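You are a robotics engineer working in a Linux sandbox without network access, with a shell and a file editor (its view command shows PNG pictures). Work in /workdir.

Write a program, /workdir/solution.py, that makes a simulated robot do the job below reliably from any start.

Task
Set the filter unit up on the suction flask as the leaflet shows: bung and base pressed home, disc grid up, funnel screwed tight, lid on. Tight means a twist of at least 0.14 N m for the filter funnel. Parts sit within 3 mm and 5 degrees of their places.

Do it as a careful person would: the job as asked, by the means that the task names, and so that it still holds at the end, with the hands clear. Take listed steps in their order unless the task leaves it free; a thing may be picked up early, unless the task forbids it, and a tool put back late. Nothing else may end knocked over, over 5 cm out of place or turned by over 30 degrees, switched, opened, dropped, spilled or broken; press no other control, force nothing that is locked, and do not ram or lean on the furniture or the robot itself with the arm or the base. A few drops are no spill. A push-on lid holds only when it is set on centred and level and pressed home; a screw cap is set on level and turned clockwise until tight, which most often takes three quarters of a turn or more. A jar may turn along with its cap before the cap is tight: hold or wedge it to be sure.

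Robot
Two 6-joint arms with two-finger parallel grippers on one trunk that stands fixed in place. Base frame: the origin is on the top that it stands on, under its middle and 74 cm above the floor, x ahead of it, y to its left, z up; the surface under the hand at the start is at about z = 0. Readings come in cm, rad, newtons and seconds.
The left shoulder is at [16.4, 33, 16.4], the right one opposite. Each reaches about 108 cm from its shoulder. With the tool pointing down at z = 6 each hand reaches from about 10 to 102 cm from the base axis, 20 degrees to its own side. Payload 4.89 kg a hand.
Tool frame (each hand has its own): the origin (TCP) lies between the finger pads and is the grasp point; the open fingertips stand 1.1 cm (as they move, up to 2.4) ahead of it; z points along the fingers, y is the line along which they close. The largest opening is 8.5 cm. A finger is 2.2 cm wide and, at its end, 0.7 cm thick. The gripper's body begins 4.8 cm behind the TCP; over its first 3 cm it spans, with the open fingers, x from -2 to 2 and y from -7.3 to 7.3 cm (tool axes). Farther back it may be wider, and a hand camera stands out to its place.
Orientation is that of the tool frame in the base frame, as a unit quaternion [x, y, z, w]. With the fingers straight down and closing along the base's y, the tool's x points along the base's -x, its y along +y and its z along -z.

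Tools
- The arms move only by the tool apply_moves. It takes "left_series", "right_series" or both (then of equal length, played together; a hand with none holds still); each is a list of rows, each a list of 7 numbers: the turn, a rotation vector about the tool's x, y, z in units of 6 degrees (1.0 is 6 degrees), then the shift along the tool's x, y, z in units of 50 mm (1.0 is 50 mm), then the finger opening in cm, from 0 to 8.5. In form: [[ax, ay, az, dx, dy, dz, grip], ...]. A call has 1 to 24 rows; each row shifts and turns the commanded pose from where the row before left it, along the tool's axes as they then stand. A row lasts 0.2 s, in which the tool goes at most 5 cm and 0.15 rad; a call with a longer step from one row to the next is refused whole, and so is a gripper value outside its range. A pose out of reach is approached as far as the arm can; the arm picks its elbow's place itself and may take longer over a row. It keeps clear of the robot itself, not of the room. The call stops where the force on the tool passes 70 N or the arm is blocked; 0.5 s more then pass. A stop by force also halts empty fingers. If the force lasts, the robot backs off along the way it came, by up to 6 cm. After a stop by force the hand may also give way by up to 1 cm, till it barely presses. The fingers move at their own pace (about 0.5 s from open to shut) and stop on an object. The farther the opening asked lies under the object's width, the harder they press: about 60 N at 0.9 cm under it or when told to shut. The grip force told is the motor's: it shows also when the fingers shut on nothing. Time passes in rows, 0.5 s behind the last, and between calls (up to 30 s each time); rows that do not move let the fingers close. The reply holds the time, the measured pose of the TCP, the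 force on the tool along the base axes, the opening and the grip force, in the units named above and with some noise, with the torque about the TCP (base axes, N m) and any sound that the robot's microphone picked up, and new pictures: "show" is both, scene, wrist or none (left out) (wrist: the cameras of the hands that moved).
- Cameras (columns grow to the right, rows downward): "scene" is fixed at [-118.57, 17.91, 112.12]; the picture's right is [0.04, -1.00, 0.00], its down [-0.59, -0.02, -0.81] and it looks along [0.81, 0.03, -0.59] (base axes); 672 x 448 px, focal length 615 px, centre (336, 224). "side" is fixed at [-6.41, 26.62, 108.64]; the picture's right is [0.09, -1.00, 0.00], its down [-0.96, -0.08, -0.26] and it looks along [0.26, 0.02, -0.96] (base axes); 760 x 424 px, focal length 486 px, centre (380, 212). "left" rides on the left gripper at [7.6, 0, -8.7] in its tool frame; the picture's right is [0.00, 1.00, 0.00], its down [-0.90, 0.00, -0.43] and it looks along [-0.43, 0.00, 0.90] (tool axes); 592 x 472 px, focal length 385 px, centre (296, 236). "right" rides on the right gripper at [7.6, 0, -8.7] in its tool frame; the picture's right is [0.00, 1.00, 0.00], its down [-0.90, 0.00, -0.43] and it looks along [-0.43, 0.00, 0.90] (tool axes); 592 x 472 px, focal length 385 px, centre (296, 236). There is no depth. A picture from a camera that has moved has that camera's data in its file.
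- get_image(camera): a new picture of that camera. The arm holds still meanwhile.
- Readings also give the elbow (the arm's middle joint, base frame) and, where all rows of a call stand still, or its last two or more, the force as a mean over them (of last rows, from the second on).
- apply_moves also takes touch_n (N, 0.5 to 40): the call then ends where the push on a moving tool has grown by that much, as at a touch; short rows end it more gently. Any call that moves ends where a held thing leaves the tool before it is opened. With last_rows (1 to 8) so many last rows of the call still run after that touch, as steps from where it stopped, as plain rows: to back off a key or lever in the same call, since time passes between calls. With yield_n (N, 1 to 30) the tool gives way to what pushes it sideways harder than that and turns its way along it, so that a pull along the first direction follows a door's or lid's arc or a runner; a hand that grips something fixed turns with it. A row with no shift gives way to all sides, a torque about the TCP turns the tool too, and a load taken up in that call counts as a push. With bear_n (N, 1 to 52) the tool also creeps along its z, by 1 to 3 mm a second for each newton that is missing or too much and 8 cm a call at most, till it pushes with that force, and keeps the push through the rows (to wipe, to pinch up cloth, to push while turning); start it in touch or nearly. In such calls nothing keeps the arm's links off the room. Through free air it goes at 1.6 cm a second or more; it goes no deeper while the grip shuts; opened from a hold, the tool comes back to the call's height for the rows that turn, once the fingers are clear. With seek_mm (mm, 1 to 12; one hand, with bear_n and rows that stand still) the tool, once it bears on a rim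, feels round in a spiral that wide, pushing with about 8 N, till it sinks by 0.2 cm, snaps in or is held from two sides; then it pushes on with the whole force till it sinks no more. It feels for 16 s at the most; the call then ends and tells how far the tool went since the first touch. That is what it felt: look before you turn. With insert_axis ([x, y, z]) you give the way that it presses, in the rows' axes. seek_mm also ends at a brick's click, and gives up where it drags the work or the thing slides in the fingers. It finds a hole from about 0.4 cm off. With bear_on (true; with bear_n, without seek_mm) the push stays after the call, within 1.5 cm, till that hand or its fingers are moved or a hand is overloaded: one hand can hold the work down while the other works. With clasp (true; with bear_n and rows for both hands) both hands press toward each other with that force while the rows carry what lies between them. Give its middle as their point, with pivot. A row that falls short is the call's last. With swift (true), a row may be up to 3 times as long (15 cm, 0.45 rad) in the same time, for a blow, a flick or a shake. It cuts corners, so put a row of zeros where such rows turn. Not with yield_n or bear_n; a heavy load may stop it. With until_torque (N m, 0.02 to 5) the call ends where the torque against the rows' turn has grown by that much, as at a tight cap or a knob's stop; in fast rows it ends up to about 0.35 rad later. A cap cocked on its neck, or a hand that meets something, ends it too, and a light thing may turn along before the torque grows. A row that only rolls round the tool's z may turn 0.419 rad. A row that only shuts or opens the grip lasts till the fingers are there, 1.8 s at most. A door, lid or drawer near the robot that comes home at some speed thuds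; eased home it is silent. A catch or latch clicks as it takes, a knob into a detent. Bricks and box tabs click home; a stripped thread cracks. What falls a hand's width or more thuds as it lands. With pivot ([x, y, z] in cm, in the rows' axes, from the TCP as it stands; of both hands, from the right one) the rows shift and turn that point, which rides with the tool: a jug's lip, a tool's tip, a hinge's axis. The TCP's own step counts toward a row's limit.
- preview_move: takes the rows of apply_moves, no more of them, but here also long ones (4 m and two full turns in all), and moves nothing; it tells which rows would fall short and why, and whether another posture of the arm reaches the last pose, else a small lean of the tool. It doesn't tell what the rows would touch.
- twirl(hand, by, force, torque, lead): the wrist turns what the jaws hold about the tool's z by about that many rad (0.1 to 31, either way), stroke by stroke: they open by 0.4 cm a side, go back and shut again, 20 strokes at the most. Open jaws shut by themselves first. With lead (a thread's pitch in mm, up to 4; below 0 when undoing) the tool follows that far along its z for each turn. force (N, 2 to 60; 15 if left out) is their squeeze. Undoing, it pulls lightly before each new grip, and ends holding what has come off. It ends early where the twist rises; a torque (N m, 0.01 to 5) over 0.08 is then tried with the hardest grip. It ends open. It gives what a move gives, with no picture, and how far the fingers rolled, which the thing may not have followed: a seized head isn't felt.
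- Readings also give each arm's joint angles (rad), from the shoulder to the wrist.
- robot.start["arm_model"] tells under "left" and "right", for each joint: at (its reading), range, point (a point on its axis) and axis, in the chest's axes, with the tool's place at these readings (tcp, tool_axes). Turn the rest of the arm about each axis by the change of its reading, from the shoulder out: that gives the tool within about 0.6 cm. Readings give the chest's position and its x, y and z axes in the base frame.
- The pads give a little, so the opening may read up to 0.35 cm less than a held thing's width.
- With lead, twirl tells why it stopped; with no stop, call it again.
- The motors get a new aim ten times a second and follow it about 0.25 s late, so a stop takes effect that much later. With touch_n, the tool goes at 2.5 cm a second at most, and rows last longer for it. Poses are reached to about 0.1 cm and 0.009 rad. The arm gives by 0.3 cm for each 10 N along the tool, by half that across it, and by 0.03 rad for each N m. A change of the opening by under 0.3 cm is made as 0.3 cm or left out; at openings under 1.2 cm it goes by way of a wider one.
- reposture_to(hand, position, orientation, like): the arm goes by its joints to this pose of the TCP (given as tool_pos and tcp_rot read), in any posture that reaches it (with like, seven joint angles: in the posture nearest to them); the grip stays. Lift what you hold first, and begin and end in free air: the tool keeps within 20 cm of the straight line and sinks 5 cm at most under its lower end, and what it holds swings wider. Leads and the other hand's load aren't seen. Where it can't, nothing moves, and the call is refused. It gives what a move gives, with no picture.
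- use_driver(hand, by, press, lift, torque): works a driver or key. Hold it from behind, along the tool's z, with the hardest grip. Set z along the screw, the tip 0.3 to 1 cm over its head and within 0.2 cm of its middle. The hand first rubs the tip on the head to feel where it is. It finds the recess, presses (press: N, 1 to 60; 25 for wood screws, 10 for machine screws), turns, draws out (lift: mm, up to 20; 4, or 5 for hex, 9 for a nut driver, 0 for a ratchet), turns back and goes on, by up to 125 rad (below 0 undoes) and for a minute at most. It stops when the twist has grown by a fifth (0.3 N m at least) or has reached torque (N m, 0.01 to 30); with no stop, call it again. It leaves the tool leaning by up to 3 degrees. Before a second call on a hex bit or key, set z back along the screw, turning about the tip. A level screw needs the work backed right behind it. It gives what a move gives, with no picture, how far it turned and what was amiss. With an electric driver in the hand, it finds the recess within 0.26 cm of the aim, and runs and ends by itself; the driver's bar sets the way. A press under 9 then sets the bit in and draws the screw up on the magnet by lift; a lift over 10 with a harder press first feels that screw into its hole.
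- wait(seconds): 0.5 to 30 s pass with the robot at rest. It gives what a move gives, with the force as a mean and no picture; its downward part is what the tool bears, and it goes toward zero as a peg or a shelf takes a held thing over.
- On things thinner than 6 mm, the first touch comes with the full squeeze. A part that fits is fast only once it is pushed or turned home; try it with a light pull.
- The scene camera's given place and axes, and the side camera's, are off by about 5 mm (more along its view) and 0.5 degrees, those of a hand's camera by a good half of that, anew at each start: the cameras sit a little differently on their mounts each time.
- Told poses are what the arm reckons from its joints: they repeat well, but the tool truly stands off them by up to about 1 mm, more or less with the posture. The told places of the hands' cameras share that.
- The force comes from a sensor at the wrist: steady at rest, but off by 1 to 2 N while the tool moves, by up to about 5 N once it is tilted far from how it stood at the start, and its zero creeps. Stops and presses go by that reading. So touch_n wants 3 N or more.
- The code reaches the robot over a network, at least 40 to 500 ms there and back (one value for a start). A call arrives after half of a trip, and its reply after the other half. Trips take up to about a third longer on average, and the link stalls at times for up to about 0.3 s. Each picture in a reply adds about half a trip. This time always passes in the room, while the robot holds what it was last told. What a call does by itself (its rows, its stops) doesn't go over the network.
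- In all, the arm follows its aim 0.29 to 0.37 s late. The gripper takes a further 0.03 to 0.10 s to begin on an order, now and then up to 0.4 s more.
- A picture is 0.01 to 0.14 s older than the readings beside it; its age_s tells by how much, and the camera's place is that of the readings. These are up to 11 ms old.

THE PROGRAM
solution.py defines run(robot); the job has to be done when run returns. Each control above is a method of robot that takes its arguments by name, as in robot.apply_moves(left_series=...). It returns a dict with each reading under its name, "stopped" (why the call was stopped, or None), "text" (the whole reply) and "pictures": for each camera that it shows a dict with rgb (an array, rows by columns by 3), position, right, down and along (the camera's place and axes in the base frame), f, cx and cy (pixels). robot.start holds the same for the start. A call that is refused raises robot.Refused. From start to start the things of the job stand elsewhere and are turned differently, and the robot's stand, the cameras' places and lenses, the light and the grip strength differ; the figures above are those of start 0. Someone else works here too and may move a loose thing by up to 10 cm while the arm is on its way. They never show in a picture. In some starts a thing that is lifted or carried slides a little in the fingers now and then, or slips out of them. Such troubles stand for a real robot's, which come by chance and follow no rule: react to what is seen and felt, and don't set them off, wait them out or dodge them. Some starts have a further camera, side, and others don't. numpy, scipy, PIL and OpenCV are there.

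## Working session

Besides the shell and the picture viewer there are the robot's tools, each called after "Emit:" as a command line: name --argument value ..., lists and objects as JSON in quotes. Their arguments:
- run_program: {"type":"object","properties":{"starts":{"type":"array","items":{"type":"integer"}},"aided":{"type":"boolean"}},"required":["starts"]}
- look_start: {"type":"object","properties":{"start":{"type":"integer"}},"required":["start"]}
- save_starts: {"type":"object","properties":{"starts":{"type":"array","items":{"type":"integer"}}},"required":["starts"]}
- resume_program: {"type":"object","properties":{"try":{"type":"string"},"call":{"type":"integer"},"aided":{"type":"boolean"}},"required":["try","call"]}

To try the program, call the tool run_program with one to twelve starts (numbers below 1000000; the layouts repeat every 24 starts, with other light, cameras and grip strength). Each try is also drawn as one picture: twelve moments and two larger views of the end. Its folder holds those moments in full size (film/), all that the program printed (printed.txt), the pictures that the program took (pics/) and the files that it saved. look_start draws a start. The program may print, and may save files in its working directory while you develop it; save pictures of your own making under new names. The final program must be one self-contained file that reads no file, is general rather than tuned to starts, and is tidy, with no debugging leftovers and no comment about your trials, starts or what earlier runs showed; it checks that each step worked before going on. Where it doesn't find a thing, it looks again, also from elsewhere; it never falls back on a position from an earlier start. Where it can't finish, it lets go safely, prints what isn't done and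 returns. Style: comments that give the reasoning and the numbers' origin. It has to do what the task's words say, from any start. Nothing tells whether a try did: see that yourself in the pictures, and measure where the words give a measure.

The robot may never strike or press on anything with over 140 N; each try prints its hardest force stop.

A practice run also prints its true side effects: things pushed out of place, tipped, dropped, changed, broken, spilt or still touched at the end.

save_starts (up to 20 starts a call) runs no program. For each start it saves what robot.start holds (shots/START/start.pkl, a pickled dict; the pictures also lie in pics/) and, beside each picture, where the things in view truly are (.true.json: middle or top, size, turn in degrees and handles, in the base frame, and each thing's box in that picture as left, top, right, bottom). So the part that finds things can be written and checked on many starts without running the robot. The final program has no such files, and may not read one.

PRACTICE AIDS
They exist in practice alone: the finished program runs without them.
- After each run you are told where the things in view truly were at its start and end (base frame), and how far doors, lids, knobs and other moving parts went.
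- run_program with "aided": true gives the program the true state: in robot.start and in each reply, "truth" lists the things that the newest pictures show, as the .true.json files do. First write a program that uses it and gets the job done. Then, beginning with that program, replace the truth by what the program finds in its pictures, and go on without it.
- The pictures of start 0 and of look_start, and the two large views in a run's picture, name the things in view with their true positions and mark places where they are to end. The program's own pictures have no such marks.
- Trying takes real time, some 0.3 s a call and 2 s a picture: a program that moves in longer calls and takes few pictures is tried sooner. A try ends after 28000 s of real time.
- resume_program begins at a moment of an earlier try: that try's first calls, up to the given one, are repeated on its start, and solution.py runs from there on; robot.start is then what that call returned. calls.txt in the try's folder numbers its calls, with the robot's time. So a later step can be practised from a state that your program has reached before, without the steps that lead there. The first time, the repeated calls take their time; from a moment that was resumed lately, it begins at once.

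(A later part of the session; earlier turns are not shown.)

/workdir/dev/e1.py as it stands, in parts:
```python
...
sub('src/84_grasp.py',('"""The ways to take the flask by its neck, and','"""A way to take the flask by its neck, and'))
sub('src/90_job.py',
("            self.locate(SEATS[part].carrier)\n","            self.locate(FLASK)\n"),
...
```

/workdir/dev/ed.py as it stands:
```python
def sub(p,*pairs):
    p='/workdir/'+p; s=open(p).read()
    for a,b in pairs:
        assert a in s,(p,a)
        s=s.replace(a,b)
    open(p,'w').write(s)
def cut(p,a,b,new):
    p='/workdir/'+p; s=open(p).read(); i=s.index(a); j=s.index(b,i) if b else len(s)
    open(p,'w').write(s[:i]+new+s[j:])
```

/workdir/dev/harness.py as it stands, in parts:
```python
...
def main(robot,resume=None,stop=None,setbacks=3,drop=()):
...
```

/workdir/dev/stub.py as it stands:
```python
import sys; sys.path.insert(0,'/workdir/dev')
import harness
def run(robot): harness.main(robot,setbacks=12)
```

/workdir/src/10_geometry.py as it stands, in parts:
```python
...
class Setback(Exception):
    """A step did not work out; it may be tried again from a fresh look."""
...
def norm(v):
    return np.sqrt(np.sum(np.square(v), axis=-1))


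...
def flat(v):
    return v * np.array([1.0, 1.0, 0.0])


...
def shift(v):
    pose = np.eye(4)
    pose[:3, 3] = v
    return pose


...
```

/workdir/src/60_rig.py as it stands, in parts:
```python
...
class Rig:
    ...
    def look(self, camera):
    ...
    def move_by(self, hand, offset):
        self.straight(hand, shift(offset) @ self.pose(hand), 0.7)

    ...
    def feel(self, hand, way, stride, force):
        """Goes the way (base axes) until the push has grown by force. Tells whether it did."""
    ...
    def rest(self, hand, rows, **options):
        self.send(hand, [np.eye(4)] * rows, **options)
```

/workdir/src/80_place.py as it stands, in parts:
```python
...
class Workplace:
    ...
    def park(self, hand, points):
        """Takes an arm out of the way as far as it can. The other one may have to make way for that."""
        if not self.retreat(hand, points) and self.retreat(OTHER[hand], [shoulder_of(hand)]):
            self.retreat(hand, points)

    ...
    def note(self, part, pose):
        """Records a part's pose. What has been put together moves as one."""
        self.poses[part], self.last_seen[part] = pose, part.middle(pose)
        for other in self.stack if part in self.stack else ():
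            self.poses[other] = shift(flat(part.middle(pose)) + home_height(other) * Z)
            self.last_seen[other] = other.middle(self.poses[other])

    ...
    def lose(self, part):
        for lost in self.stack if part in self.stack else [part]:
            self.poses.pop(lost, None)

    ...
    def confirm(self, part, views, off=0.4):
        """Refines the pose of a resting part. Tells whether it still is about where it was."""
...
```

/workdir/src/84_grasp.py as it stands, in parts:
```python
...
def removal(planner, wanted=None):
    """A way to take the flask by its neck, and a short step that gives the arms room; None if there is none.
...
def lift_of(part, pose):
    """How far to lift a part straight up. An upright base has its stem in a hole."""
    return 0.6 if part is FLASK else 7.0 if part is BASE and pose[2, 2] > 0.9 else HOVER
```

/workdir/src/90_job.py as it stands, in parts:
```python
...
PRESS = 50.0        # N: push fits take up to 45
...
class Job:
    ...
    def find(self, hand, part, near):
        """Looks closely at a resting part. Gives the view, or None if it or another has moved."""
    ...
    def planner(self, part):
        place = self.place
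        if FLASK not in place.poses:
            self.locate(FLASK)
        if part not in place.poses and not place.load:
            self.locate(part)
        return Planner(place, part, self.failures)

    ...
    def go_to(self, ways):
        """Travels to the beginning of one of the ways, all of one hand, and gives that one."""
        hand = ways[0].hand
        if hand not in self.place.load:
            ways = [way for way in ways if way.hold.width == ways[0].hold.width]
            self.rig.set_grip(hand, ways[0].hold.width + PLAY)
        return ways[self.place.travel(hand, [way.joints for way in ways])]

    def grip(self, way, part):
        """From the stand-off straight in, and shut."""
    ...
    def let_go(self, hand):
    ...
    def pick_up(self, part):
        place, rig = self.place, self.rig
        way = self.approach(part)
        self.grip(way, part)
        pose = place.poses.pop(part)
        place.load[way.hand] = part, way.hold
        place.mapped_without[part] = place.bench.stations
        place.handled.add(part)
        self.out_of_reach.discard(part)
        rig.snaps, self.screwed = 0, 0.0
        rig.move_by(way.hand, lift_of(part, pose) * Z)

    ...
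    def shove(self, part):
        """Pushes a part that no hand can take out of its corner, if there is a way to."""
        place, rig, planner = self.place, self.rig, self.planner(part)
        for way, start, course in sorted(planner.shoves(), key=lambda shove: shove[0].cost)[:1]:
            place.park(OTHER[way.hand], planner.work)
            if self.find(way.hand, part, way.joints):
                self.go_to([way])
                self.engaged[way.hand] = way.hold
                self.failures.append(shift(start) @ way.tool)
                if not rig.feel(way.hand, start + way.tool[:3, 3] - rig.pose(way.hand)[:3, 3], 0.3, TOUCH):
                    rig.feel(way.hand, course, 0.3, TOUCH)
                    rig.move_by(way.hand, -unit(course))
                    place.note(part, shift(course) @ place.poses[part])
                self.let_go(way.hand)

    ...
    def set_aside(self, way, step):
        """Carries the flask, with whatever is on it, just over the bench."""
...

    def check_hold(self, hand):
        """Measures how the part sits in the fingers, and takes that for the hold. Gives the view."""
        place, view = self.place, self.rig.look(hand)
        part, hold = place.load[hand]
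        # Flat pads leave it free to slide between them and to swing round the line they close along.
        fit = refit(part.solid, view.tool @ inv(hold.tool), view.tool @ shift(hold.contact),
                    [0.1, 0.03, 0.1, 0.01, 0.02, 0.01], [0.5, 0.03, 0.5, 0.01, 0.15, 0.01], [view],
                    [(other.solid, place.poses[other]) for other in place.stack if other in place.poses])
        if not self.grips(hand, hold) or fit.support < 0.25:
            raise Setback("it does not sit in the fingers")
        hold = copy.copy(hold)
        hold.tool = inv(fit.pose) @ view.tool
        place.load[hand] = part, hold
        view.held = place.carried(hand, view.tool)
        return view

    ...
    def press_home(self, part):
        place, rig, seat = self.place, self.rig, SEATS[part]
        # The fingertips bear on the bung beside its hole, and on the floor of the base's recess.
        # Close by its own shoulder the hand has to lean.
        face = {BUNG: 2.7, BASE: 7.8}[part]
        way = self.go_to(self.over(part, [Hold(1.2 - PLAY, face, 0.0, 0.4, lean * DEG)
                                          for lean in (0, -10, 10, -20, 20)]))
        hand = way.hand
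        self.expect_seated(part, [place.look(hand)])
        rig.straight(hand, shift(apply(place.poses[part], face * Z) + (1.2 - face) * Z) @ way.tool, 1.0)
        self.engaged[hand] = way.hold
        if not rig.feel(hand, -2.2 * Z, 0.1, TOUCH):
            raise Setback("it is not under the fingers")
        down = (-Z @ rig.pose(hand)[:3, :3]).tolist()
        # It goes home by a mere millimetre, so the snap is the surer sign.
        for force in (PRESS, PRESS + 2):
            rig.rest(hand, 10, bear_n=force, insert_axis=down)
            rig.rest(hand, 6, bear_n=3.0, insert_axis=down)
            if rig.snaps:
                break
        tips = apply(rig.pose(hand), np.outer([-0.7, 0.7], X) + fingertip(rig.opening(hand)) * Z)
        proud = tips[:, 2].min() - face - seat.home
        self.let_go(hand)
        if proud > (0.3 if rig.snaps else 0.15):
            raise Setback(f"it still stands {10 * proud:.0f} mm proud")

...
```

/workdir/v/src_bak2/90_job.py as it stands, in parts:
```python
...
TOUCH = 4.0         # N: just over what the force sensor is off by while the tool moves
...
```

```bash
cd /workdir; python3 - <<'E'
import sys; sys.path.insert(0,'dev')
from ed import *
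cut('src/90_job.py','''        place, rig = self.place, self.rig
        place.park(OTHER[way.hand], [place.last_seen[FLASK]])''','''    def check_hold''','''        place, rig, hand = self.place, self.rig, way.hand
        place.park(OTHER[hand], [place.last_seen[FLASK]])
        if not (self.find(hand, FLASK, way.joints) and self.go_to([way])
                and place.confirm(FLASK, [place.look(hand)], 0.2)):
            raise Setback("the flask is not where it was seen")
        self.grip(way, FLASK)
        foot, start = place.poses[FLASK][:3, 3], rig.pose(hand)[:3, 3]
        try:
            rig.move_by(hand, lift_of(FLASK, place.poses[FLASK]) * Z)
            rig.move_by(hand, step)
            rig.feel(hand, -1.2 * Z, 0.1, TOUCH)
        finally:    # if it slips on the way, it has come as far as the hand
            for part, pose in list(place.poses.items()):
                if norm(flat(pose[:3, 3] - foot)) < 2:
                    place.note(part, shift(flat(rig.pose(hand)[:3, 3] - start)) @ pose)
        self.let_go(hand)

''')
sub('src/90_job.py',('''        for force in (PRESS, PRESS + 2):
            rig.rest(hand, 10, bear_n=force, insert_axis=down)
''','''        for force in (PRESS, PRESS + 2):
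            rig.rest(hand, 6, bear_n=force / 2, insert_axis=down)     # built up in one go, the push overshoots
            rig.rest(hand, 10, bear_n=force, insert_axis=down)
'''))
E
grep -h "bear_n': 5" runs/052_start{108,110}/log.txt | cut -c1-260 | head; cat > solution.py <<'E'
import sys; sys.path.insert(0,'/workdir/dev')
import harness, lib, numpy as np
def run(robot):
    pu=lib.Job.pick_up; done=set()
    def pick_up(job,part):
        if part not in done:
            done.add(part)
            job.shove(part); job.place.lose(part); job.planner(part)
            if part is not lib.BASE:
                m=lib.removal(job.planner(lib.FLASK),part)
                if m: job.set_aside(*m)
        return pu(job,part)
    lib.Job.pick_up=pick_up
    harness.main(robot,resume=('052_start111',118),setbacks=12)
E
```

```text
[120 666s]   r {'bear_n': 50.0, 'insert_axis': [-0.006000997833361828, -0.003997332445481604, 0.9999740043412749]} n10 g1.2 [30.12, -19.95, 14.82] F [-10.2, -2.3, 49.9] M [-0.16, 0.41, 0.01] op 1.28 4.3 ['heard: snap']
[178 843s]   r {'bear_n': 50.0, 'insert_axis': [-0.0007642285043227924, 0.0018485527172624615, 0.9999979994018211]} n10 g1.2 [30.05, -19.72, 17.84] F [-0.5, -0.6, 2.5] M [-0.04, -0.09, 0.01] op 1.2 0.3 ['heard: snap', 'stops so far: 1, the hardest at 82 N', 's
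[116 656s]   r {'bear_n': 50.0, 'insert_axis': [0.001999980000199998, 5.999940000599995e-06, 0.9999980000199999]} n10 g1.2 [20.31, 14.97, 14.79] F [-0.2, 0.7, 2.7] M [0.02, -0.06, 0.0] op 1.2 0.1 ['heard: snap', 'stops so far: 1, the hardest at 77 N', 'st 8: t
[159 757s]   r {'bear_n': 50.0, 'insert_axis': [-0.0012109670451105209, 0.001590643181366295, 0.9999980017045462]} n10 g1.2 [20.33, 14.9, 17.74] F [-4.6, -10.3, 49.1] M [-0.38, 0.18, 0.01] op 1.28 1.5 ['stops so far: 1, the hardest at 77 N']
```

Emit:
resume_program --try "052_start111" --call 118 --aided true

```text
start 111: the program ran to its end; ended at 1100 s after 352 calls; force stops 0; side effects: none; picture: runs/059_start111/film.png
truly, at the start (base frame, cm): suction flask middle [25.6, 22.4, 5.5], turned -163.0 degrees; filter disc middle [27.3, 42.9, 0.5], turned -61.0 degrees; funnel lid middle [26.9, -2.9, 1.3], turned -87.0 degrees; silicone bung middle [26.7, 31.7, 1.4], turned 3.0 degrees; filter base middle [13.9, 18.8, 2.8], turned 60.0 degrees; filter funnel middle [37.8, 35.6, 2.8], turned -57.0 degrees; filter leaflet middle [58.8, 28.2, 13.3], turned -87.0 degrees; green oxygen sensor middle [24.0, -12.6, 4.3], turned -90.0 degrees; scrap tray middle [21.0, 98.0, 1.4], turned -90.0 degrees; blue acidity sensor middle [24.0, -16.2, 4.3], turned -90.0 degrees; yellow turbidity sensor middle [24.0, -19.8, 4.3], turned -90.0 degrees; stem holder middle [25.0, 51.5, 1.8], turned -90.0 degrees; red conductivity sensor middle [24.0, -23.4, 4.3], turned -90.0 degrees; sensor holder middle [24.0, -22.0, 2.5], turned -90.0 degrees; wiper shaft middle [24.0, -27.0, 5.5], turned -90.0 degrees
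truly, at the end (base frame, cm): suction flask middle [25.4, 10.3, 5.5], turned 178.0 degrees; filter disc middle [25.7, 10.3, 15.9], turned -179.0 degrees; funnel lid middle [25.6, 10.2, 23.3], turned -87.0 degrees; silicone bung middle [25.6, 10.3, 11.1], turned -20.0 degrees; filter base middle [25.6, 10.3, 11.7], turned -32.0 degrees; filter funnel middle [25.6, 10.3, 18.7], turned -129.0 degrees
The filter unit is set up.
stack 6 calls 470 real 857 cpu 169
```

```bash
cd /workdir; cp dev/stub.py solution.py; grep -A9 "shove" runs/059_start111/log.txt | grep -v "sightings\|locate\|lose\|search" | cut -c1-170 | head -40; grep "spot\|bear_n': 25.0, 'ins\|bear_n': 50" runs/059_start111/log.txt | sed "s/'insert_axis': [^]]*]//" | cut -c1-170; sed -i "s/setbacks=12/setbacks=12,resume=('052_start109',146)/" solution.py
```

```text
[118 1s] shove base
[121 9s] confirm base True 1 m0.81 s0.81 n187 [13.86 18.75  2.73] tilt 90.0 z 2.73 TRUE [13.9, 18.8, 2.8] y60.0 t90 z0.0
[124 15s]   l {'touch_n': 4.0} n21 g1.5 [16.28, 12.93, 2.93] F [1.1, 0.4, 0.0] M [-0.09, 0.16, 0.04] op 1.47 0.0 
[125 19s]   l {'touch_n': 4.0} n24 g1.5 [13.59, 19.51, 2.85] F [0.8, -0.1, 0.7] M [-0.04, 0.1, 0.02] op 1.47 0.0 
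[126 20s]   l {'touch_n': 4.0} n3 g1.5 [13.29, 20.34, 2.82] F [1.3, 0.5, 0.7] M [-0.11, 0.15, 0.04] op 1.47 0.0 
[127 21s] let_go left
--
[191 184s] shove disc
[211 225s] spot disc True 1 [27.33 42.98  0.45] tilt 0.0 z -0.00 TRUE [27.3, 42.9, 0.5] y-61.0 t0 z0.0
[211 242s] set_aside way(left -75 c2.1)
[215 263s] confirm flask True 1 m0.69 s0.69 n130 [25.67 22.24  5.5 ] tilt 0.0 z 0.00 TRUE [25.5, 22.1, 5.5] y-164.0 t0 z0.0
[218 267s] confirm flask True 1 m0.55 s0.63 n178 [25.66 22.25  5.52] tilt 0.0 z 0.02 TRUE [25.5, 22.1, 5.5] y-164.0 t0 z0.0
--
[280 420s] shove funnel
[282 427s] confirm funnel True 1 m0.63 s0.63 n281 [37.78 35.46  2.91] tilt 92.0 z 3.05 TRUE [37.8, 35.6, 2.8] y-57.0 t91 z-0.1
[286 434s]   l {'touch_n': 4.0} n21 g1.5 [37.8, 43.39, 2.92] F [0.5, 0.2, 0.9] M [-0.09, 0.06, 0.03] op 1.44 0.1 
[287 439s]   l {'touch_n': 4.0} n24 g1.5 [37.81, 36.24, 2.89] F [0.2, 0.5, 0.2] M [-0.1, 0.05, 0.0] op 1.44 0.0 
[288 442s]   l {'touch_n': 4.0} n10 g1.5 [37.84, 33.29, 2.85] F [-0.6, 0.8, 0.8] M [-0.16, -0.07, -0.03] op 1.44 0.1 
[289 443s] let_go left
--
[382 668s] shove lid
[385 677s] confirm lid True 1 m0.95 s0.95 n94 [26.85 -3.02  1.24] tilt 0.0 z -0.06 TRUE [26.9, -2.9, 1.3] y-87.0 t0 z0.0
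[388 683s]   l {'touch_n': 4.0} n20 g1.5 [32.07, -5.14, 3.01] F [0.8, 0.6, 2.0] M [-0.14, -0.09, 0.13] op 1.53 0.0 
[389 686s]   l {'touch_n': 4.0} n24 g1.5 [26.92, -2.99, 2.96] F [0.6, 0.4, 1.7] M [-0.12, -0.09, 0.11] op 1.53 0.0 ['st 21: TOUCH']
[390 688s] let_go left
[149 85s] spot base True 2 [ 9.06 21.74  2.73] tilt 89.8 z 2.71 TRUE [9.1, 21.8, 2.7] y150.0 t90 z-0.5
[187 174s]   l {'bear_n': 25.0, } n6 g1.2 [25.71, 22.09, 17.94] F [-5.2, 2.4, 24.6] M [0.11, 0.25, 0.0] op 1.23 0.5 
[188 178s]   l {'bear_n': 50.0, } n10 g1.2 [25.68, 22.1, 17.83] F [-9.6, 7.8, 49.5] M [0.13, 0.51, 0.0] op 1.23 1.7 ['heard: snap']
[211 225s] spot disc True 1 [27.33 42.98  0.45] tilt 0.0 z -0.00 TRUE [27.3, 42.9, 0.5] y-61.0 t0 z0.0
[313 497s] spot funnel True 2 [38.82 27.74  2.74] tilt 91.6 z 2.85 TRUE [38.8, 27.8, 2.8] y-130.0 t91 z-0.9
[416 736s] spot lid True 1 [22.97 -1.37  1.28] tilt 0.0 z -0.02 TRUE [23.1, -1.3, 1.3] y-87.0 t0 z0.0
```

Emit:
resume_program --try "052_start109" --call 146 --aided true

```text
start 109: the program ran to its end; ended at 939 s after 297 calls; force stops 0; side effects: none; picture: runs/060_start109/film.png
truly, at the start (base frame, cm): suction flask middle [37.0, -44.4, 5.5], turned 44.0 degrees; filter disc middle [23.5, -28.3, 0.5], turned 132.0 degrees; funnel lid middle [34.0, -26.7, 1.3], turned 43.0 degrees; silicone bung middle [52.8, -43.4, 1.4], turned 22.0 degrees; filter base middle [21.3, -40.1, 2.8], turned -20.0 degrees; filter funnel middle [14.7, -52.8, 2.8], turned -138.0 degrees; filter leaflet middle [57.9, -19.3, 13.3], turned -42.0 degrees
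truly, at the end (base frame, cm): suction flask middle [35.7, -41.4, 5.5], turned 14.0 degrees; filter disc middle [35.5, -41.5, 15.9], turned -88.0 degrees; funnel lid middle [35.6, -41.5, 23.3], turned 14.0 degrees; silicone bung middle [35.5, -41.5, 11.1], turned -27.0 degrees; filter base middle [35.5, -41.5, 11.7], turned 83.0 degrees; filter funnel middle [35.5, -41.5, 18.7], turned 145.0 degrees
Trouble with the base: no hand can take it where it lies.
The filter unit is set up.
stack 6 calls 443 real 638 cpu 129
```

```bash
cd /workdir; cp dev/stub.py solution.py; python3 - <<'E'
import sys; sys.path.insert(0,'dev')
from ed import *
sub('src/90_job.py',('rig.pose(way.hand)[:3, 3], 0.3, TOUCH):','rig.pose(way.hand)[:3, 3], 0.3, 1.5 * TOUCH):'),('rig.feel(way.hand, course, 0.3, TOUCH)','rig.feel(way.hand, course, 0.3, 1.5 * TOUCH)'))
E
```

```text
(no output)
```

Emit:
run_program --starts '[114,115,116,117,118,119,120,121,122,123,124,125]' --aided true

```text
start 114: the program ran to its end; ended at 561 s after 283 calls; force stops 0; side effects: none; picture: runs/061_start114/film.png
truly, at the start (base frame, cm): suction flask middle [32.0, -31.2, 5.5], turned -74.0 degrees; filter disc middle [36.7, -16.3, 0.5], turned 21.0 degrees; funnel lid middle [14.7, -21.8, 1.3], turned -13.0 degrees; silicone bung middle [26.2, -49.8, 1.4], turned -50.0 degrees; filter base middle [24.0, -8.1, 2.8], turned -175.0 degrees; filter funnel middle [49.6, -34.3, 2.8], turned -102.0 degrees; filter leaflet middle [52.3, -5.1, 13.3], turned -50.0 degrees; green oxygen sensor middle [54.2, -55.6, 4.3], turned -45.0 degrees; blue acidity sensor middle [56.7, -58.1, 4.3], turned -45.0 degrees; yellow turbidity sensor middle [59.3, -60.7, 4.3], turned -45.0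 degrees; red conductivity sensor middle [61.8, -63.2, 4.3], turned -45.0 degrees; wiper shaft middle [64.4, -65.7, 5.5], turned -45.0 degrees; sensor holder middle [60.8, -62.2, 2.5], turned -45.0 degrees; stem holder middle [9.5, -9.5, 1.8], turned -45.0 degrees
truly, at the end (base frame, cm): suction flask middle [32.2, -31.2, 5.5], turned -84.0 degrees; funnel lid middle [32.2, -30.9, 23.3], turned 21.0 degrees; silicone bung middle [32.2, -31.0, 11.1], turned 151.0 degrees; filter base middle [32.2, -31.0, 11.7], turned -87.0 degrees; filter funnel middle [32.2, -31.0, 18.7], turned 92.0 degrees
The filter unit is set up.
stack 6 calls 283 real 1149 cpu 147

start 115: the program ran to its end; ended at 739 s after 367 calls; force stops 0; side effects: none; picture: runs/061_start115/film.png
truly, at the start (base frame, cm): suction flask middle [51.6, -51.1, 5.5], turned -179.0 degrees; filter disc middle [71.7, -34.5, 0.5], turned -79.0 degrees; funnel lid middle [25.5, -22.8, 1.3], turned 61.0 degrees; silicone bung middle [45.3, -12.6, 1.4], turned 11.0 degrees; filter base middle [62.4, -29.9, 2.8], turned 179.0 degrees; filter funnel middle [40.8, -34.8, 2.8], turned 165.0 degrees; filter leaflet middle [32.9, -61.4, 13.3], turned 133.0 degrees; stem holder middle [68.2, -54.1, 1.8], turned 135.0 degrees; green oxygen sensor middle [23.6, -8.1, 4.3], turned 135.0 degrees
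truly, at the end (base frame, cm): suction flask middle [51.9, -50.7, 5.5], turned 161.0 degrees; filter disc middle [52.2, -50.8, 15.9], turned -144.0 degrees; funnel lid middle [52.1, -50.7, 23.3], turned -175.0 degrees; silicone bung middle [52.1, -50.8, 11.1], turned 43.0 degrees; filter base middle [52.1, -50.8, 11.7], turned -33.0 degrees; filter funnel middle [52.1, -50.8, 18.7], turned -107.0 degrees
Trouble with the disc: it slipped out of the fingers.
Trouble with the disc: it slipped out of the fingers.
The filter unit is set up.
stack 6 calls 367 real 1357 cpu 194

start 116: the program ran to its end; ended at 609 s after 280 calls; force stops 1, the hardest at 83 N; side effects: none; picture: runs/061_start116/film.png
truly, at the start (base frame, cm): suction flask middle [62.6, 25.6, 5.5], turned 54.0 degrees; filter disc middle [60.0, 37.8, 0.5], turned -69.0 degrees; funnel lid middle [75.8, 52.9, 1.3], turned -11.0 degrees; silicone bung middle [76.4, 39.5, 1.4], turned 77.0 degrees; filter base middle [42.7, 36.9, 2.8], turned -86.0 degrees; filter funnel middle [49.4, 44.2, 2.8], turned 139.0 degrees; filter leaflet middle [32.3, 62.7, 13.3], turned 42.0 degrees; stem holder middle [37.8, 23.7, 1.8], turned 45.0 degrees
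truly, at the end (base frame, cm): suction flask middle [63.2, 25.9, 5.5], turned 42.0 degrees; filter disc middle [63.0, 25.7, 15.9], turned -105.0 degrees; funnel lid middle [63.1, 25.7, 23.3], turned -26.0 degrees; silicone bung middle [63.0, 25.7, 11.1], turned 45.0 degrees; filter base middle [63.0, 25.7, 11.7], turned 69.0 degrees; filter funnel middle [63.0, 25.7, 18.7], turned -110.0 degrees
The filter unit is set up.
stack 6 calls 280 real 1138 cpu 136

start 117: the program ran to its end; ended at 765 s after 332 calls; force stops 1, the hardest at 70 N; side effects: none; picture: runs/061_start117/film.png
truly, at the start (base frame, cm): suction flask middle [35.0, -23.3, 5.5], turned 4.0 degrees; filter disc middle [24.4, -31.3, 0.5], turned 134.0 degrees; funnel lid middle [37.9, -37.4, 1.3], turned -33.0 degrees; silicone bung middle [28.6, -14.8, 1.4], turned 51.0 degrees; filter base middle [17.1, -35.4, 2.8], turned 140.0 degrees; filter funnel middle [40.9, -53.6, 2.8], turned 100.0 degrees; filter leaflet middle [48.3, -0.8, 13.3], turned -41.0 degrees
truly, at the end (base frame, cm): suction flask middle [35.1, -22.7, 5.5], turned -5.0 degrees; filter disc middle [34.9, -22.7, 15.9], turned 41.0 degrees; funnel lid middle [35.0, -22.6, 23.3], turned -3.0 degrees; silicone bung middle [34.9, -22.7, 11.1], turned 8.0 degrees; filter base middle [34.9, -22.7, 11.7], turned -78.0 degrees; filter funnel middle [34.9, -22.7, 18.7], turned -30.0 degrees
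The filter unit is set up.
stack 6 calls 332 real 1303 cpu 180

start 118: the program did not end by itself; ended at 175 s after 107 calls; force stops 0; side effects: none; picture: runs/061_start118/film.png
truly, at the start (base frame, cm): suction flask middle [32.5, -29.6, 5.5], turned -165.0 degrees; filter disc middle [14.0, -29.6, 0.5], turned 80.0 degrees; funnel lid middle [29.0, -48.0, 1.3], turned 23.0 degrees; silicone bung middle [14.0, -19.1, 1.4], turned 126.0 degrees; filter base middle [26.6, -6.2, 2.8], turned 160.0 degrees; filter funnel middle [49.3, -35.0, 2.8], turned -140.0 degrees; filter leaflet middle [50.1, -2.2, 13.3], turned -55.0 degrees; green oxygen sensor middle [54.2, -55.6, 4.3], turned -45.0 degrees; blue acidity sensor middle [56.7, -58.1, 4.3], turned -45.0 degrees; yellow turbidity sensor middle [59.3, -60.7, 4.3], turned -45.0 degrees; red conductivity sensor middle [61.8, -63.2, 4.3], turned -45.0 degrees; wiper shaft middle [64.4, -65.7, 5.5], turned -45.0 degrees; sensor holder middle [60.8, -62.2, 2.5], turned -45.0 degrees; wiper brush middle [67.7, -69.0, 4.0], turned -45.0 degrees
truly, at the end (base frame, cm): suction flask middle [32.5, -29.6, 5.5], turned -165.0 degrees; filter disc middle [14.0, -29.6, 0.5], turned 80.0 degrees; funnel lid middle [29.0, -48.0, 1.3], turned 23.0 degrees; silicone bung middle [14.0, -19.1, 1.4], turned 126.0 degrees; filter base middle [26.6, -6.2, 2.8], turned 160.0 degrees; filter funnel middle [49.3, -35.0, 2.8], turned -140.0 degrees

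start 119: the program ran to its end; ended at 717 s after 321 calls; force stops 0; side effects: none; picture: runs/061_start119/film.png
truly, at the start (base frame, cm): suction flask middle [38.7, -33.3, 5.5], turned -107.0 degrees; filter disc middle [40.3, -50.9, 0.5], turned -42.0 degrees; funnel lid middle [49.5, -42.7, 1.3], turned 125.0 degrees; silicone bung middle [59.5, -42.8, 1.4], turned -47.0 degrees; filter base middle [20.5, -44.3, 2.8], turned -150.0 degrees; filter funnel middle [46.6, -59.8, 2.8], turned -168.0 degrees; filter leaflet middle [43.4, -7.5, 13.3], turned -47.0 degrees; green oxygen sensor middle [57.7, -66.2, 4.3], turned -45.0 degrees; blue acidity sensor middle [60.3, -68.7, 4.3], turned -45.0 degrees; yellow turbidity sensor middle [62.8, -71.3, 4.3], turned -45.0 degrees; red conductivity sensor middle [65.4, -73.8, 4.3], turned -45.0 degrees; wiper shaft middle [67.9, -76.4, 5.5], turned -45.0 degrees
truly, at the end (base frame, cm): suction flask middle [39.0, -32.9, 5.5], turned 162.0 degrees; filter disc middle [39.3, -33.0, 15.9], turned -127.0 degrees; funnel lid middle [39.3, -32.9, 23.3], turned 141.0 degrees; silicone bung middle [39.3, -33.0, 11.1], turned -137.0 degrees; filter base middle [39.3, -33.0, 11.7], turned -3.0 degrees; filter funnel middle [39.3, -33.0, 18.7], turned -44.0 degrees
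The filter unit is set up.
stack 6 calls 321 real 1266 cpu 162

start 120: the program ran to its end; ended at 723 s after 365 calls; force stops 0; side effects: none; picture: runs/061_start120/film.png
truly, at the start (base frame, cm): suction flask middle [23.6, 10.6, 5.5], turned 142.0 degrees; filter disc middle [3.7, -13.1, 0.5], turned 114.0 degrees; funnel lid middle [6.6, 10.3, 1.3], turned -42.0 degrees; silicone bung middle [-7.3, 11.2, 1.4], turned -85.0 degrees; filter base middle [11.2, 25.2, 2.8], turned 159.0 degrees; filter funnel middle [16.0, 1.0, 2.8], turned -71.0 degrees; filter leaflet middle [36.9, -7.1, 13.3], turned -145.0 degrees; stem holder middle [25.8, 25.8, 1.8], turned -135.0 degrees; scrap tray middle [55.9, 61.5, 1.4], turned -135.0 degrees
truly, at the end (base frame, cm): suction flask middle [23.9, 10.6, 5.5], turned 142.0 degrees; filter disc middle [24.1, 10.5, 15.9], turned 103.0 degrees; funnel lid middle [24.1, 10.6, 23.3], turned -12.0 degrees; silicone bung middle [24.1, 10.5, 11.1], turned -28.0 degrees; filter base middle [24.1, 10.5, 11.7], turned 24.0 degrees; filter funnel middle [24.1, 10.5, 18.7], turned -127.0 degrees
The filter unit is set up.
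stack 6 calls 365 real 1341 cpu 193

start 121: the program ran to its end; ended at 895 s after 369 calls; force stops 0; side effects: none; picture: runs/061_start121/film.png
truly, at the start (base frame, cm): suction flask middle [26.1, 20.6, 5.5], turned -11.0 degrees; filter disc middle [36.3, 42.4, 0.5], turned 43.0 degrees; funnel lid middle [13.6, 10.9, 1.3], turned -54.0 degrees; silicone bung middle [22.3, 1.2, 1.4], turned 24.0 degrees; filter base middle [11.5, 20.7, 2.8], turned -24.0 degrees; filter funnel middle [36.6, 24.6, 2.8], turned 80.0 degrees; filter leaflet middle [58.9, 25.9, 13.3], turned -98.0 degrees; stem holder middle [25.0, 51.5, 1.8], turned -90.0 degrees; green oxygen sensor middle [24.0, -12.6, 4.3], turned -90.0 degrees
truly, at the end (base frame, cm): suction flask middle [26.5, 20.5, 5.5], turned -28.0 degrees; filter disc middle [26.3, 20.6, 15.9], turned -28.0 degrees; funnel lid middle [26.3, 20.6, 23.3], turned -24.0 degrees; silicone bung middle [26.3, 20.6, 11.1], turned -7.0 degrees; filter base middle [26.3, 20.6, 11.7], turned -105.0 degrees; filter funnel middle [26.3, 20.6, 18.7], turned -176.0 degrees
Trouble with the bung: it slipped out of the fingers.
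The filter unit is set up.
stack 6 calls 369 real 1461 cpu 206

start 122: the program ran to its end; ended at 807 s after 351 calls; force stops 0; side effects: none; picture: runs/061_start122/film.png
truly, at the start (base frame, cm): suction flask middle [24.7, -33.2, 5.5], turned 147.0 degrees; filter disc middle [42.6, -35.7, 0.5], turned 37.0 degrees; funnel lid middle [53.1, -32.6, 1.3], turned 41.0 degrees; silicone bung middle [20.3, -20.6, 1.4], turned -45.0 degrees; filter base middle [34.1, -15.5, 2.8], turned 6.0 degrees; filter funnel middle [35.5, -58.4, 2.8], turned -15.0 degrees; filter leaflet middle [52.8, -4.3, 13.3], turned -53.0 degrees; green oxygen sensor middle [57.7, -59.1, 4.3], turned -45.0 degrees; blue acidity sensor middle [60.3, -61.6, 4.3], turned -45.0 degrees; yellow turbidity sensor middle [62.8, -64.2, 4.3], turned -45.0 degrees
truly, at the end (base frame, cm): suction flask middle [25.1, -32.9, 5.5], turned 130.0 degrees; filter disc middle [25.3, -33.0, 15.9], turned 10.0 degrees; funnel lid middle [25.4, -33.0, 23.3], turned 41.0 degrees; silicone bung middle [25.3, -33.0, 11.1], turned 83.0 degrees; filter base middle [25.3, -33.0, 11.7], turned 40.0 degrees; filter funnel middle [25.3, -33.0, 18.7], turned -87.0 degrees
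The filter unit is set up.
stack 6 calls 351 real 1390 cpu 204

start 123: the program ran to its end; ended at 647 s after 295 calls; force stops 0; side effects: none; picture: runs/061_start123/film.png
truly, at the start (base frame, cm): suction flask middle [69.9, -38.0, 5.5], turned -39.0 degrees; filter disc middle [39.2, -41.0, 0.5], turned 97.0 degrees; funnel lid middle [15.1, -24.3, 1.3], turned 51.0 degrees; silicone bung middle [45.7, -35.4, 1.4], turned -127.0 degrees; filter base middle [54.9, -24.1, 2.8], turned 128.0 degrees; filter funnel middle [32.3, -29.3, 2.8], turned -99.0 degrees; filter leaflet middle [32.8, -63.1, 13.3], turned 133.0 degrees; stem holder middle [61.2, -47.0, 1.8], turned 135.0 degrees; green oxygen sensor middle [16.5, -1.0, 4.3], turned 135.0 degrees; blue acidity sensor middle [14.0, 1.6, 4.3], turned 135.0 degrees; yellow turbidity sensor middle [11.5, 4.1, 4.3], turned 135.0 degrees
truly, at the end (base frame, cm): suction flask middle [70.1, -38.1, 5.5], turned -75.0 degrees; filter disc middle [70.1, -37.9, 15.9], turned 67.0 degrees; funnel lid middle [70.0, -37.8, 23.3], turned -77.0 degrees; silicone bung middle [70.0, -37.8, 11.1], turned -155.0 degrees; filter base middle [70.0, -37.8, 11.7], turned -144.0 degrees; filter funnel middle [70.0, -37.8, 18.7], turned -93.0 degrees
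The filter unit is set up.
stack 6 calls 295 real 1259 cpu 180

start 124: the program ran to its end; ended at 672 s after 347 calls; force stops 0; side effects: none; picture: runs/061_start124/film.png
truly, at the start (base frame, cm): suction flask middle [69.6, 62.3, 5.5], turned -127.0 degrees; filter disc middle [52.0, 51.8, 0.5], turned 40.0 degrees; funnel lid middle [65.7, 28.3, 1.3], turned -75.0 degrees; silicone bung middle [63.7, 44.4, 1.4], turned -69.0 degrees; filter base middle [55.4, 17.6, 2.8], turned -116.0 degrees; filter funnel middle [37.8, 38.8, 2.8], turned -20.0 degrees; filter leaflet middle [38.3, 69.3, 13.3], turned 41.0 degrees; stem holder middle [37.8, 23.7, 1.8], turned 45.0 degrees
truly, at the end (base frame, cm): suction flask middle [70.1, 62.2, 5.5], turned -133.0 degrees; filter disc middle [70.3, 62.4, 15.9], turned 16.0 degrees; funnel lid middle [70.3, 62.4, 23.3], turned -60.0 degrees; silicone bung middle [70.2, 62.4, 11.1], turned -59.0 degrees; filter base middle [70.2, 62.4, 11.7], turned -110.0 degrees; filter funnel middle [70.2, 62.4, 18.7], turned -87.0 degrees
Trouble with the funnel: it slipped out of the fingers.
The filter unit is set up.
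stack 6 calls 347 real 1288 cpu 203

start 125: the program ran to its end; ended at 831 s after 357 calls; force stops 0; side effects: none; picture: runs/061_start125/film.png
truly, at the start (base frame, cm): suction flask middle [51.9, -53.0, 5.5], turned -25.0 degrees; filter disc middle [66.7, -26.6, 0.5], turned 110.0 degrees; funnel lid middle [26.0, -25.4, 1.3], turned -165.0 degrees; silicone bung middle [41.1, -21.3, 1.4], turned -152.0 degrees; filter base middle [58.1, -39.1, 2.8], turned 55.0 degrees; filter funnel middle [32.3, -34.6, 2.8], turned 44.0 degrees; filter leaflet middle [32.7, -60.5, 13.3], turned 132.0 degrees; stem holder middle [68.2, -54.1, 1.8], turned 135.0 degrees; green oxygen sensor middle [23.6, -8.1, 4.3], turned 135.0 degrees
truly, at the end (base frame, cm): suction flask middle [50.0, -49.6, 5.5], turned -29.0 degrees; filter disc middle [49.8, -49.5, 15.9], turned -79.0 degrees; funnel lid middle [49.7, -49.4, 23.3], turned -76.0 degrees; silicone bung middle [49.8, -49.5, 11.1], turned -100.0 degrees; filter base middle [49.8, -49.5, 11.7], turned 13.0 degrees; filter funnel middle [49.8, -49.5, 18.7], turned -87.0 degrees
The filter unit is set up.
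stack 6 calls 357 real 1407 cpu 198
```

```bash
cd /workdir; ls -la runs/061_start118 | head -20; cat runs/061_start118/printed.txt; tail -12 runs/061_start118/log.txt | cut -c1-200; tail -4 runs/061_start118/calls.txt | cut -c1-300; for s in 116 117; do grep -m1 -B4 "passed its" runs/061_start$s/log.txt | sed "s/'insert_axis': [^]]*]//" | cut -c1-290; done
```

```text
total 50544
drwxr-xr-x   4 agent agent     4096 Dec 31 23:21 .
drwxr-xr-x 152 agent agent     4096 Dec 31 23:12 ..
-rw-r--r--   1 agent agent     2283 Jan  1  1970 calls.txt
-rw-r--r--   1 agent agent 15951472 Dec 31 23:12 ck_0.pkl
drwxr-xr-x   2 agent agent     4096 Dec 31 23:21 film
-rw-r--r--   1 agent agent  1358912 Jan  1  1970 film.png
-rw-r--r--   1 agent agent      843 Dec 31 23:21 log.txt
drwxr-xr-x   2 agent agent     4096 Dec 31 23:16 pics
-rw-r--r--   1 agent agent        0 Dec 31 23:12 printed.txt
-rw-r--r--   1 agent agent      109 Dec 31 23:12 solution.py
-rw-r--r--   1 agent agent 13723810 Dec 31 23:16 sv_105.pkl
-rw-r--r--   1 agent agent 13723810 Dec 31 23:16 sv_107.pkl
-rw-r--r--   1 agent agent  6959890 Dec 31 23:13 sv_51.pkl
[0 1s] CHECKPOINT
[51 97s]   sightings [(0.37, 32, -29, 0), (0.15, 55, -15, 0), (0.11, 50, 7, 0)]
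[51 98s] spot flask True 2 [ 32.74 -29.53   5.5 ] tilt 0.0 z 0.00 TRUE [32.5, -29.6, 5.5] y-165.0 t0 z0.0
[105 262s]   sightings [(0.35, 32, -29, 0), (0.15, 72, -18, 0), (0.09, -35, -10, 0)]
[105 265s] spot flask True 2 [ 32.62 -29.51   5.5 ] tilt 0.0 z 0.00 TRUE [32.5, -29.6, 5.5] y-165.0 t0 z0.0
[107 306s]   sightings [(0.76, 13, -19, 0), (0.11, 58, -58, 63)]
[107 309s] spot bung True 1 [ 14.   -19.02   1.31] tilt 0.0 z -0.04 TRUE [14.0, -19.1, 1.4] y126.0 t0 z0.0
[107 517s]   sightings [(0.53, 26, -6, 90), (0.32, 48, -34, 89), (0.26, 46, -35, 66)]
[107 519s] spot base True 3 [26.67 -6.21  2.79] tilt 90.4 z 2.82 TRUE [26.6, -6.2, 2.8] y160.0 t90 z0.0
[107 550s]   sightings [(0.94, 14, -29, 0), (0.6, -33, -12, 0), (0.53, 29, -47, 0)]
104 169.0 s get_image
105 169.2 s get_image
106 174.3 s get_image
107 174.4 s get_image
[113 680s] press_home bung
[116 684s] inspect True bung 1 s0.91 n94 [62.44 25.66 11.07] tilt 0.4 z 9.72 TRUE [62.4, 25.6, 11.2] y61.0 t0 z9.8
[118 689s]   l {'touch_n': 4.0} n23 g1.2 [62.37, 25.62, 14.93] F [0.5, 0.1, 1.1] M [-0.02, 0.07, 0.0] op 1.19 0.1 ['st 14: TOUCH']
[119 691s]   l {'bear_n': 25.0, } n6 g1.2 [62.37, 25.62, 14.82] F [-6.3, 0.5, 23.9] M [0.02, 0.28, 0.01] op 1.25 2.1 ['heard: snap']
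[120 695s]   l {'bear_n': 50.0, } n10 g1.2 [62.45, 25.6, 14.8] F [-0.1, 0.0, 3.6] M [0.05, -0.05, -0.01] op 1.19 0.0 ['stops so far: 1, the hardest at 83 N', 'st 10: the force on the tool passed its limit at 83 N (the readings are from after the stop)']
[183 905s] press_home base
[187 916s] inspect True base 1 s0.86 n153 [ 34.78 -23.04  11.8 ] tilt 0.2 z 7.70 TRUE [34.8, -23.1, 11.8] y-61.0 t0 z7.7
[189 920s]   r {'touch_n': 4.0} n23 g1.2 [34.81, -23.04, 17.96] F [-0.7, 0.1, 1.6] M [0.05, -0.1, 0.0] op 1.24 0.5 ['st 15: TOUCH']
[190 922s]   r {'bear_n': 25.0, } n6 g1.2 [34.83, -23.04, 17.91] F [-5.7, 1.6, 24.3] M [0.07, 0.15, -0.01] op 1.24 0.2 
[191 924s]   r {'bear_n': 50.0, } n10 g1.2 [34.9, -23.07, 17.85] F [0.3, -0.1, 3.9] M [0.0, -0.17, 0.0] op 1.2 0.1 ['heard: snap', 'stops so far: 1, the hardest at 70 N', 'st 5: the force on the tool passed its limit at 70 N (the readings are from after the stop)']
```

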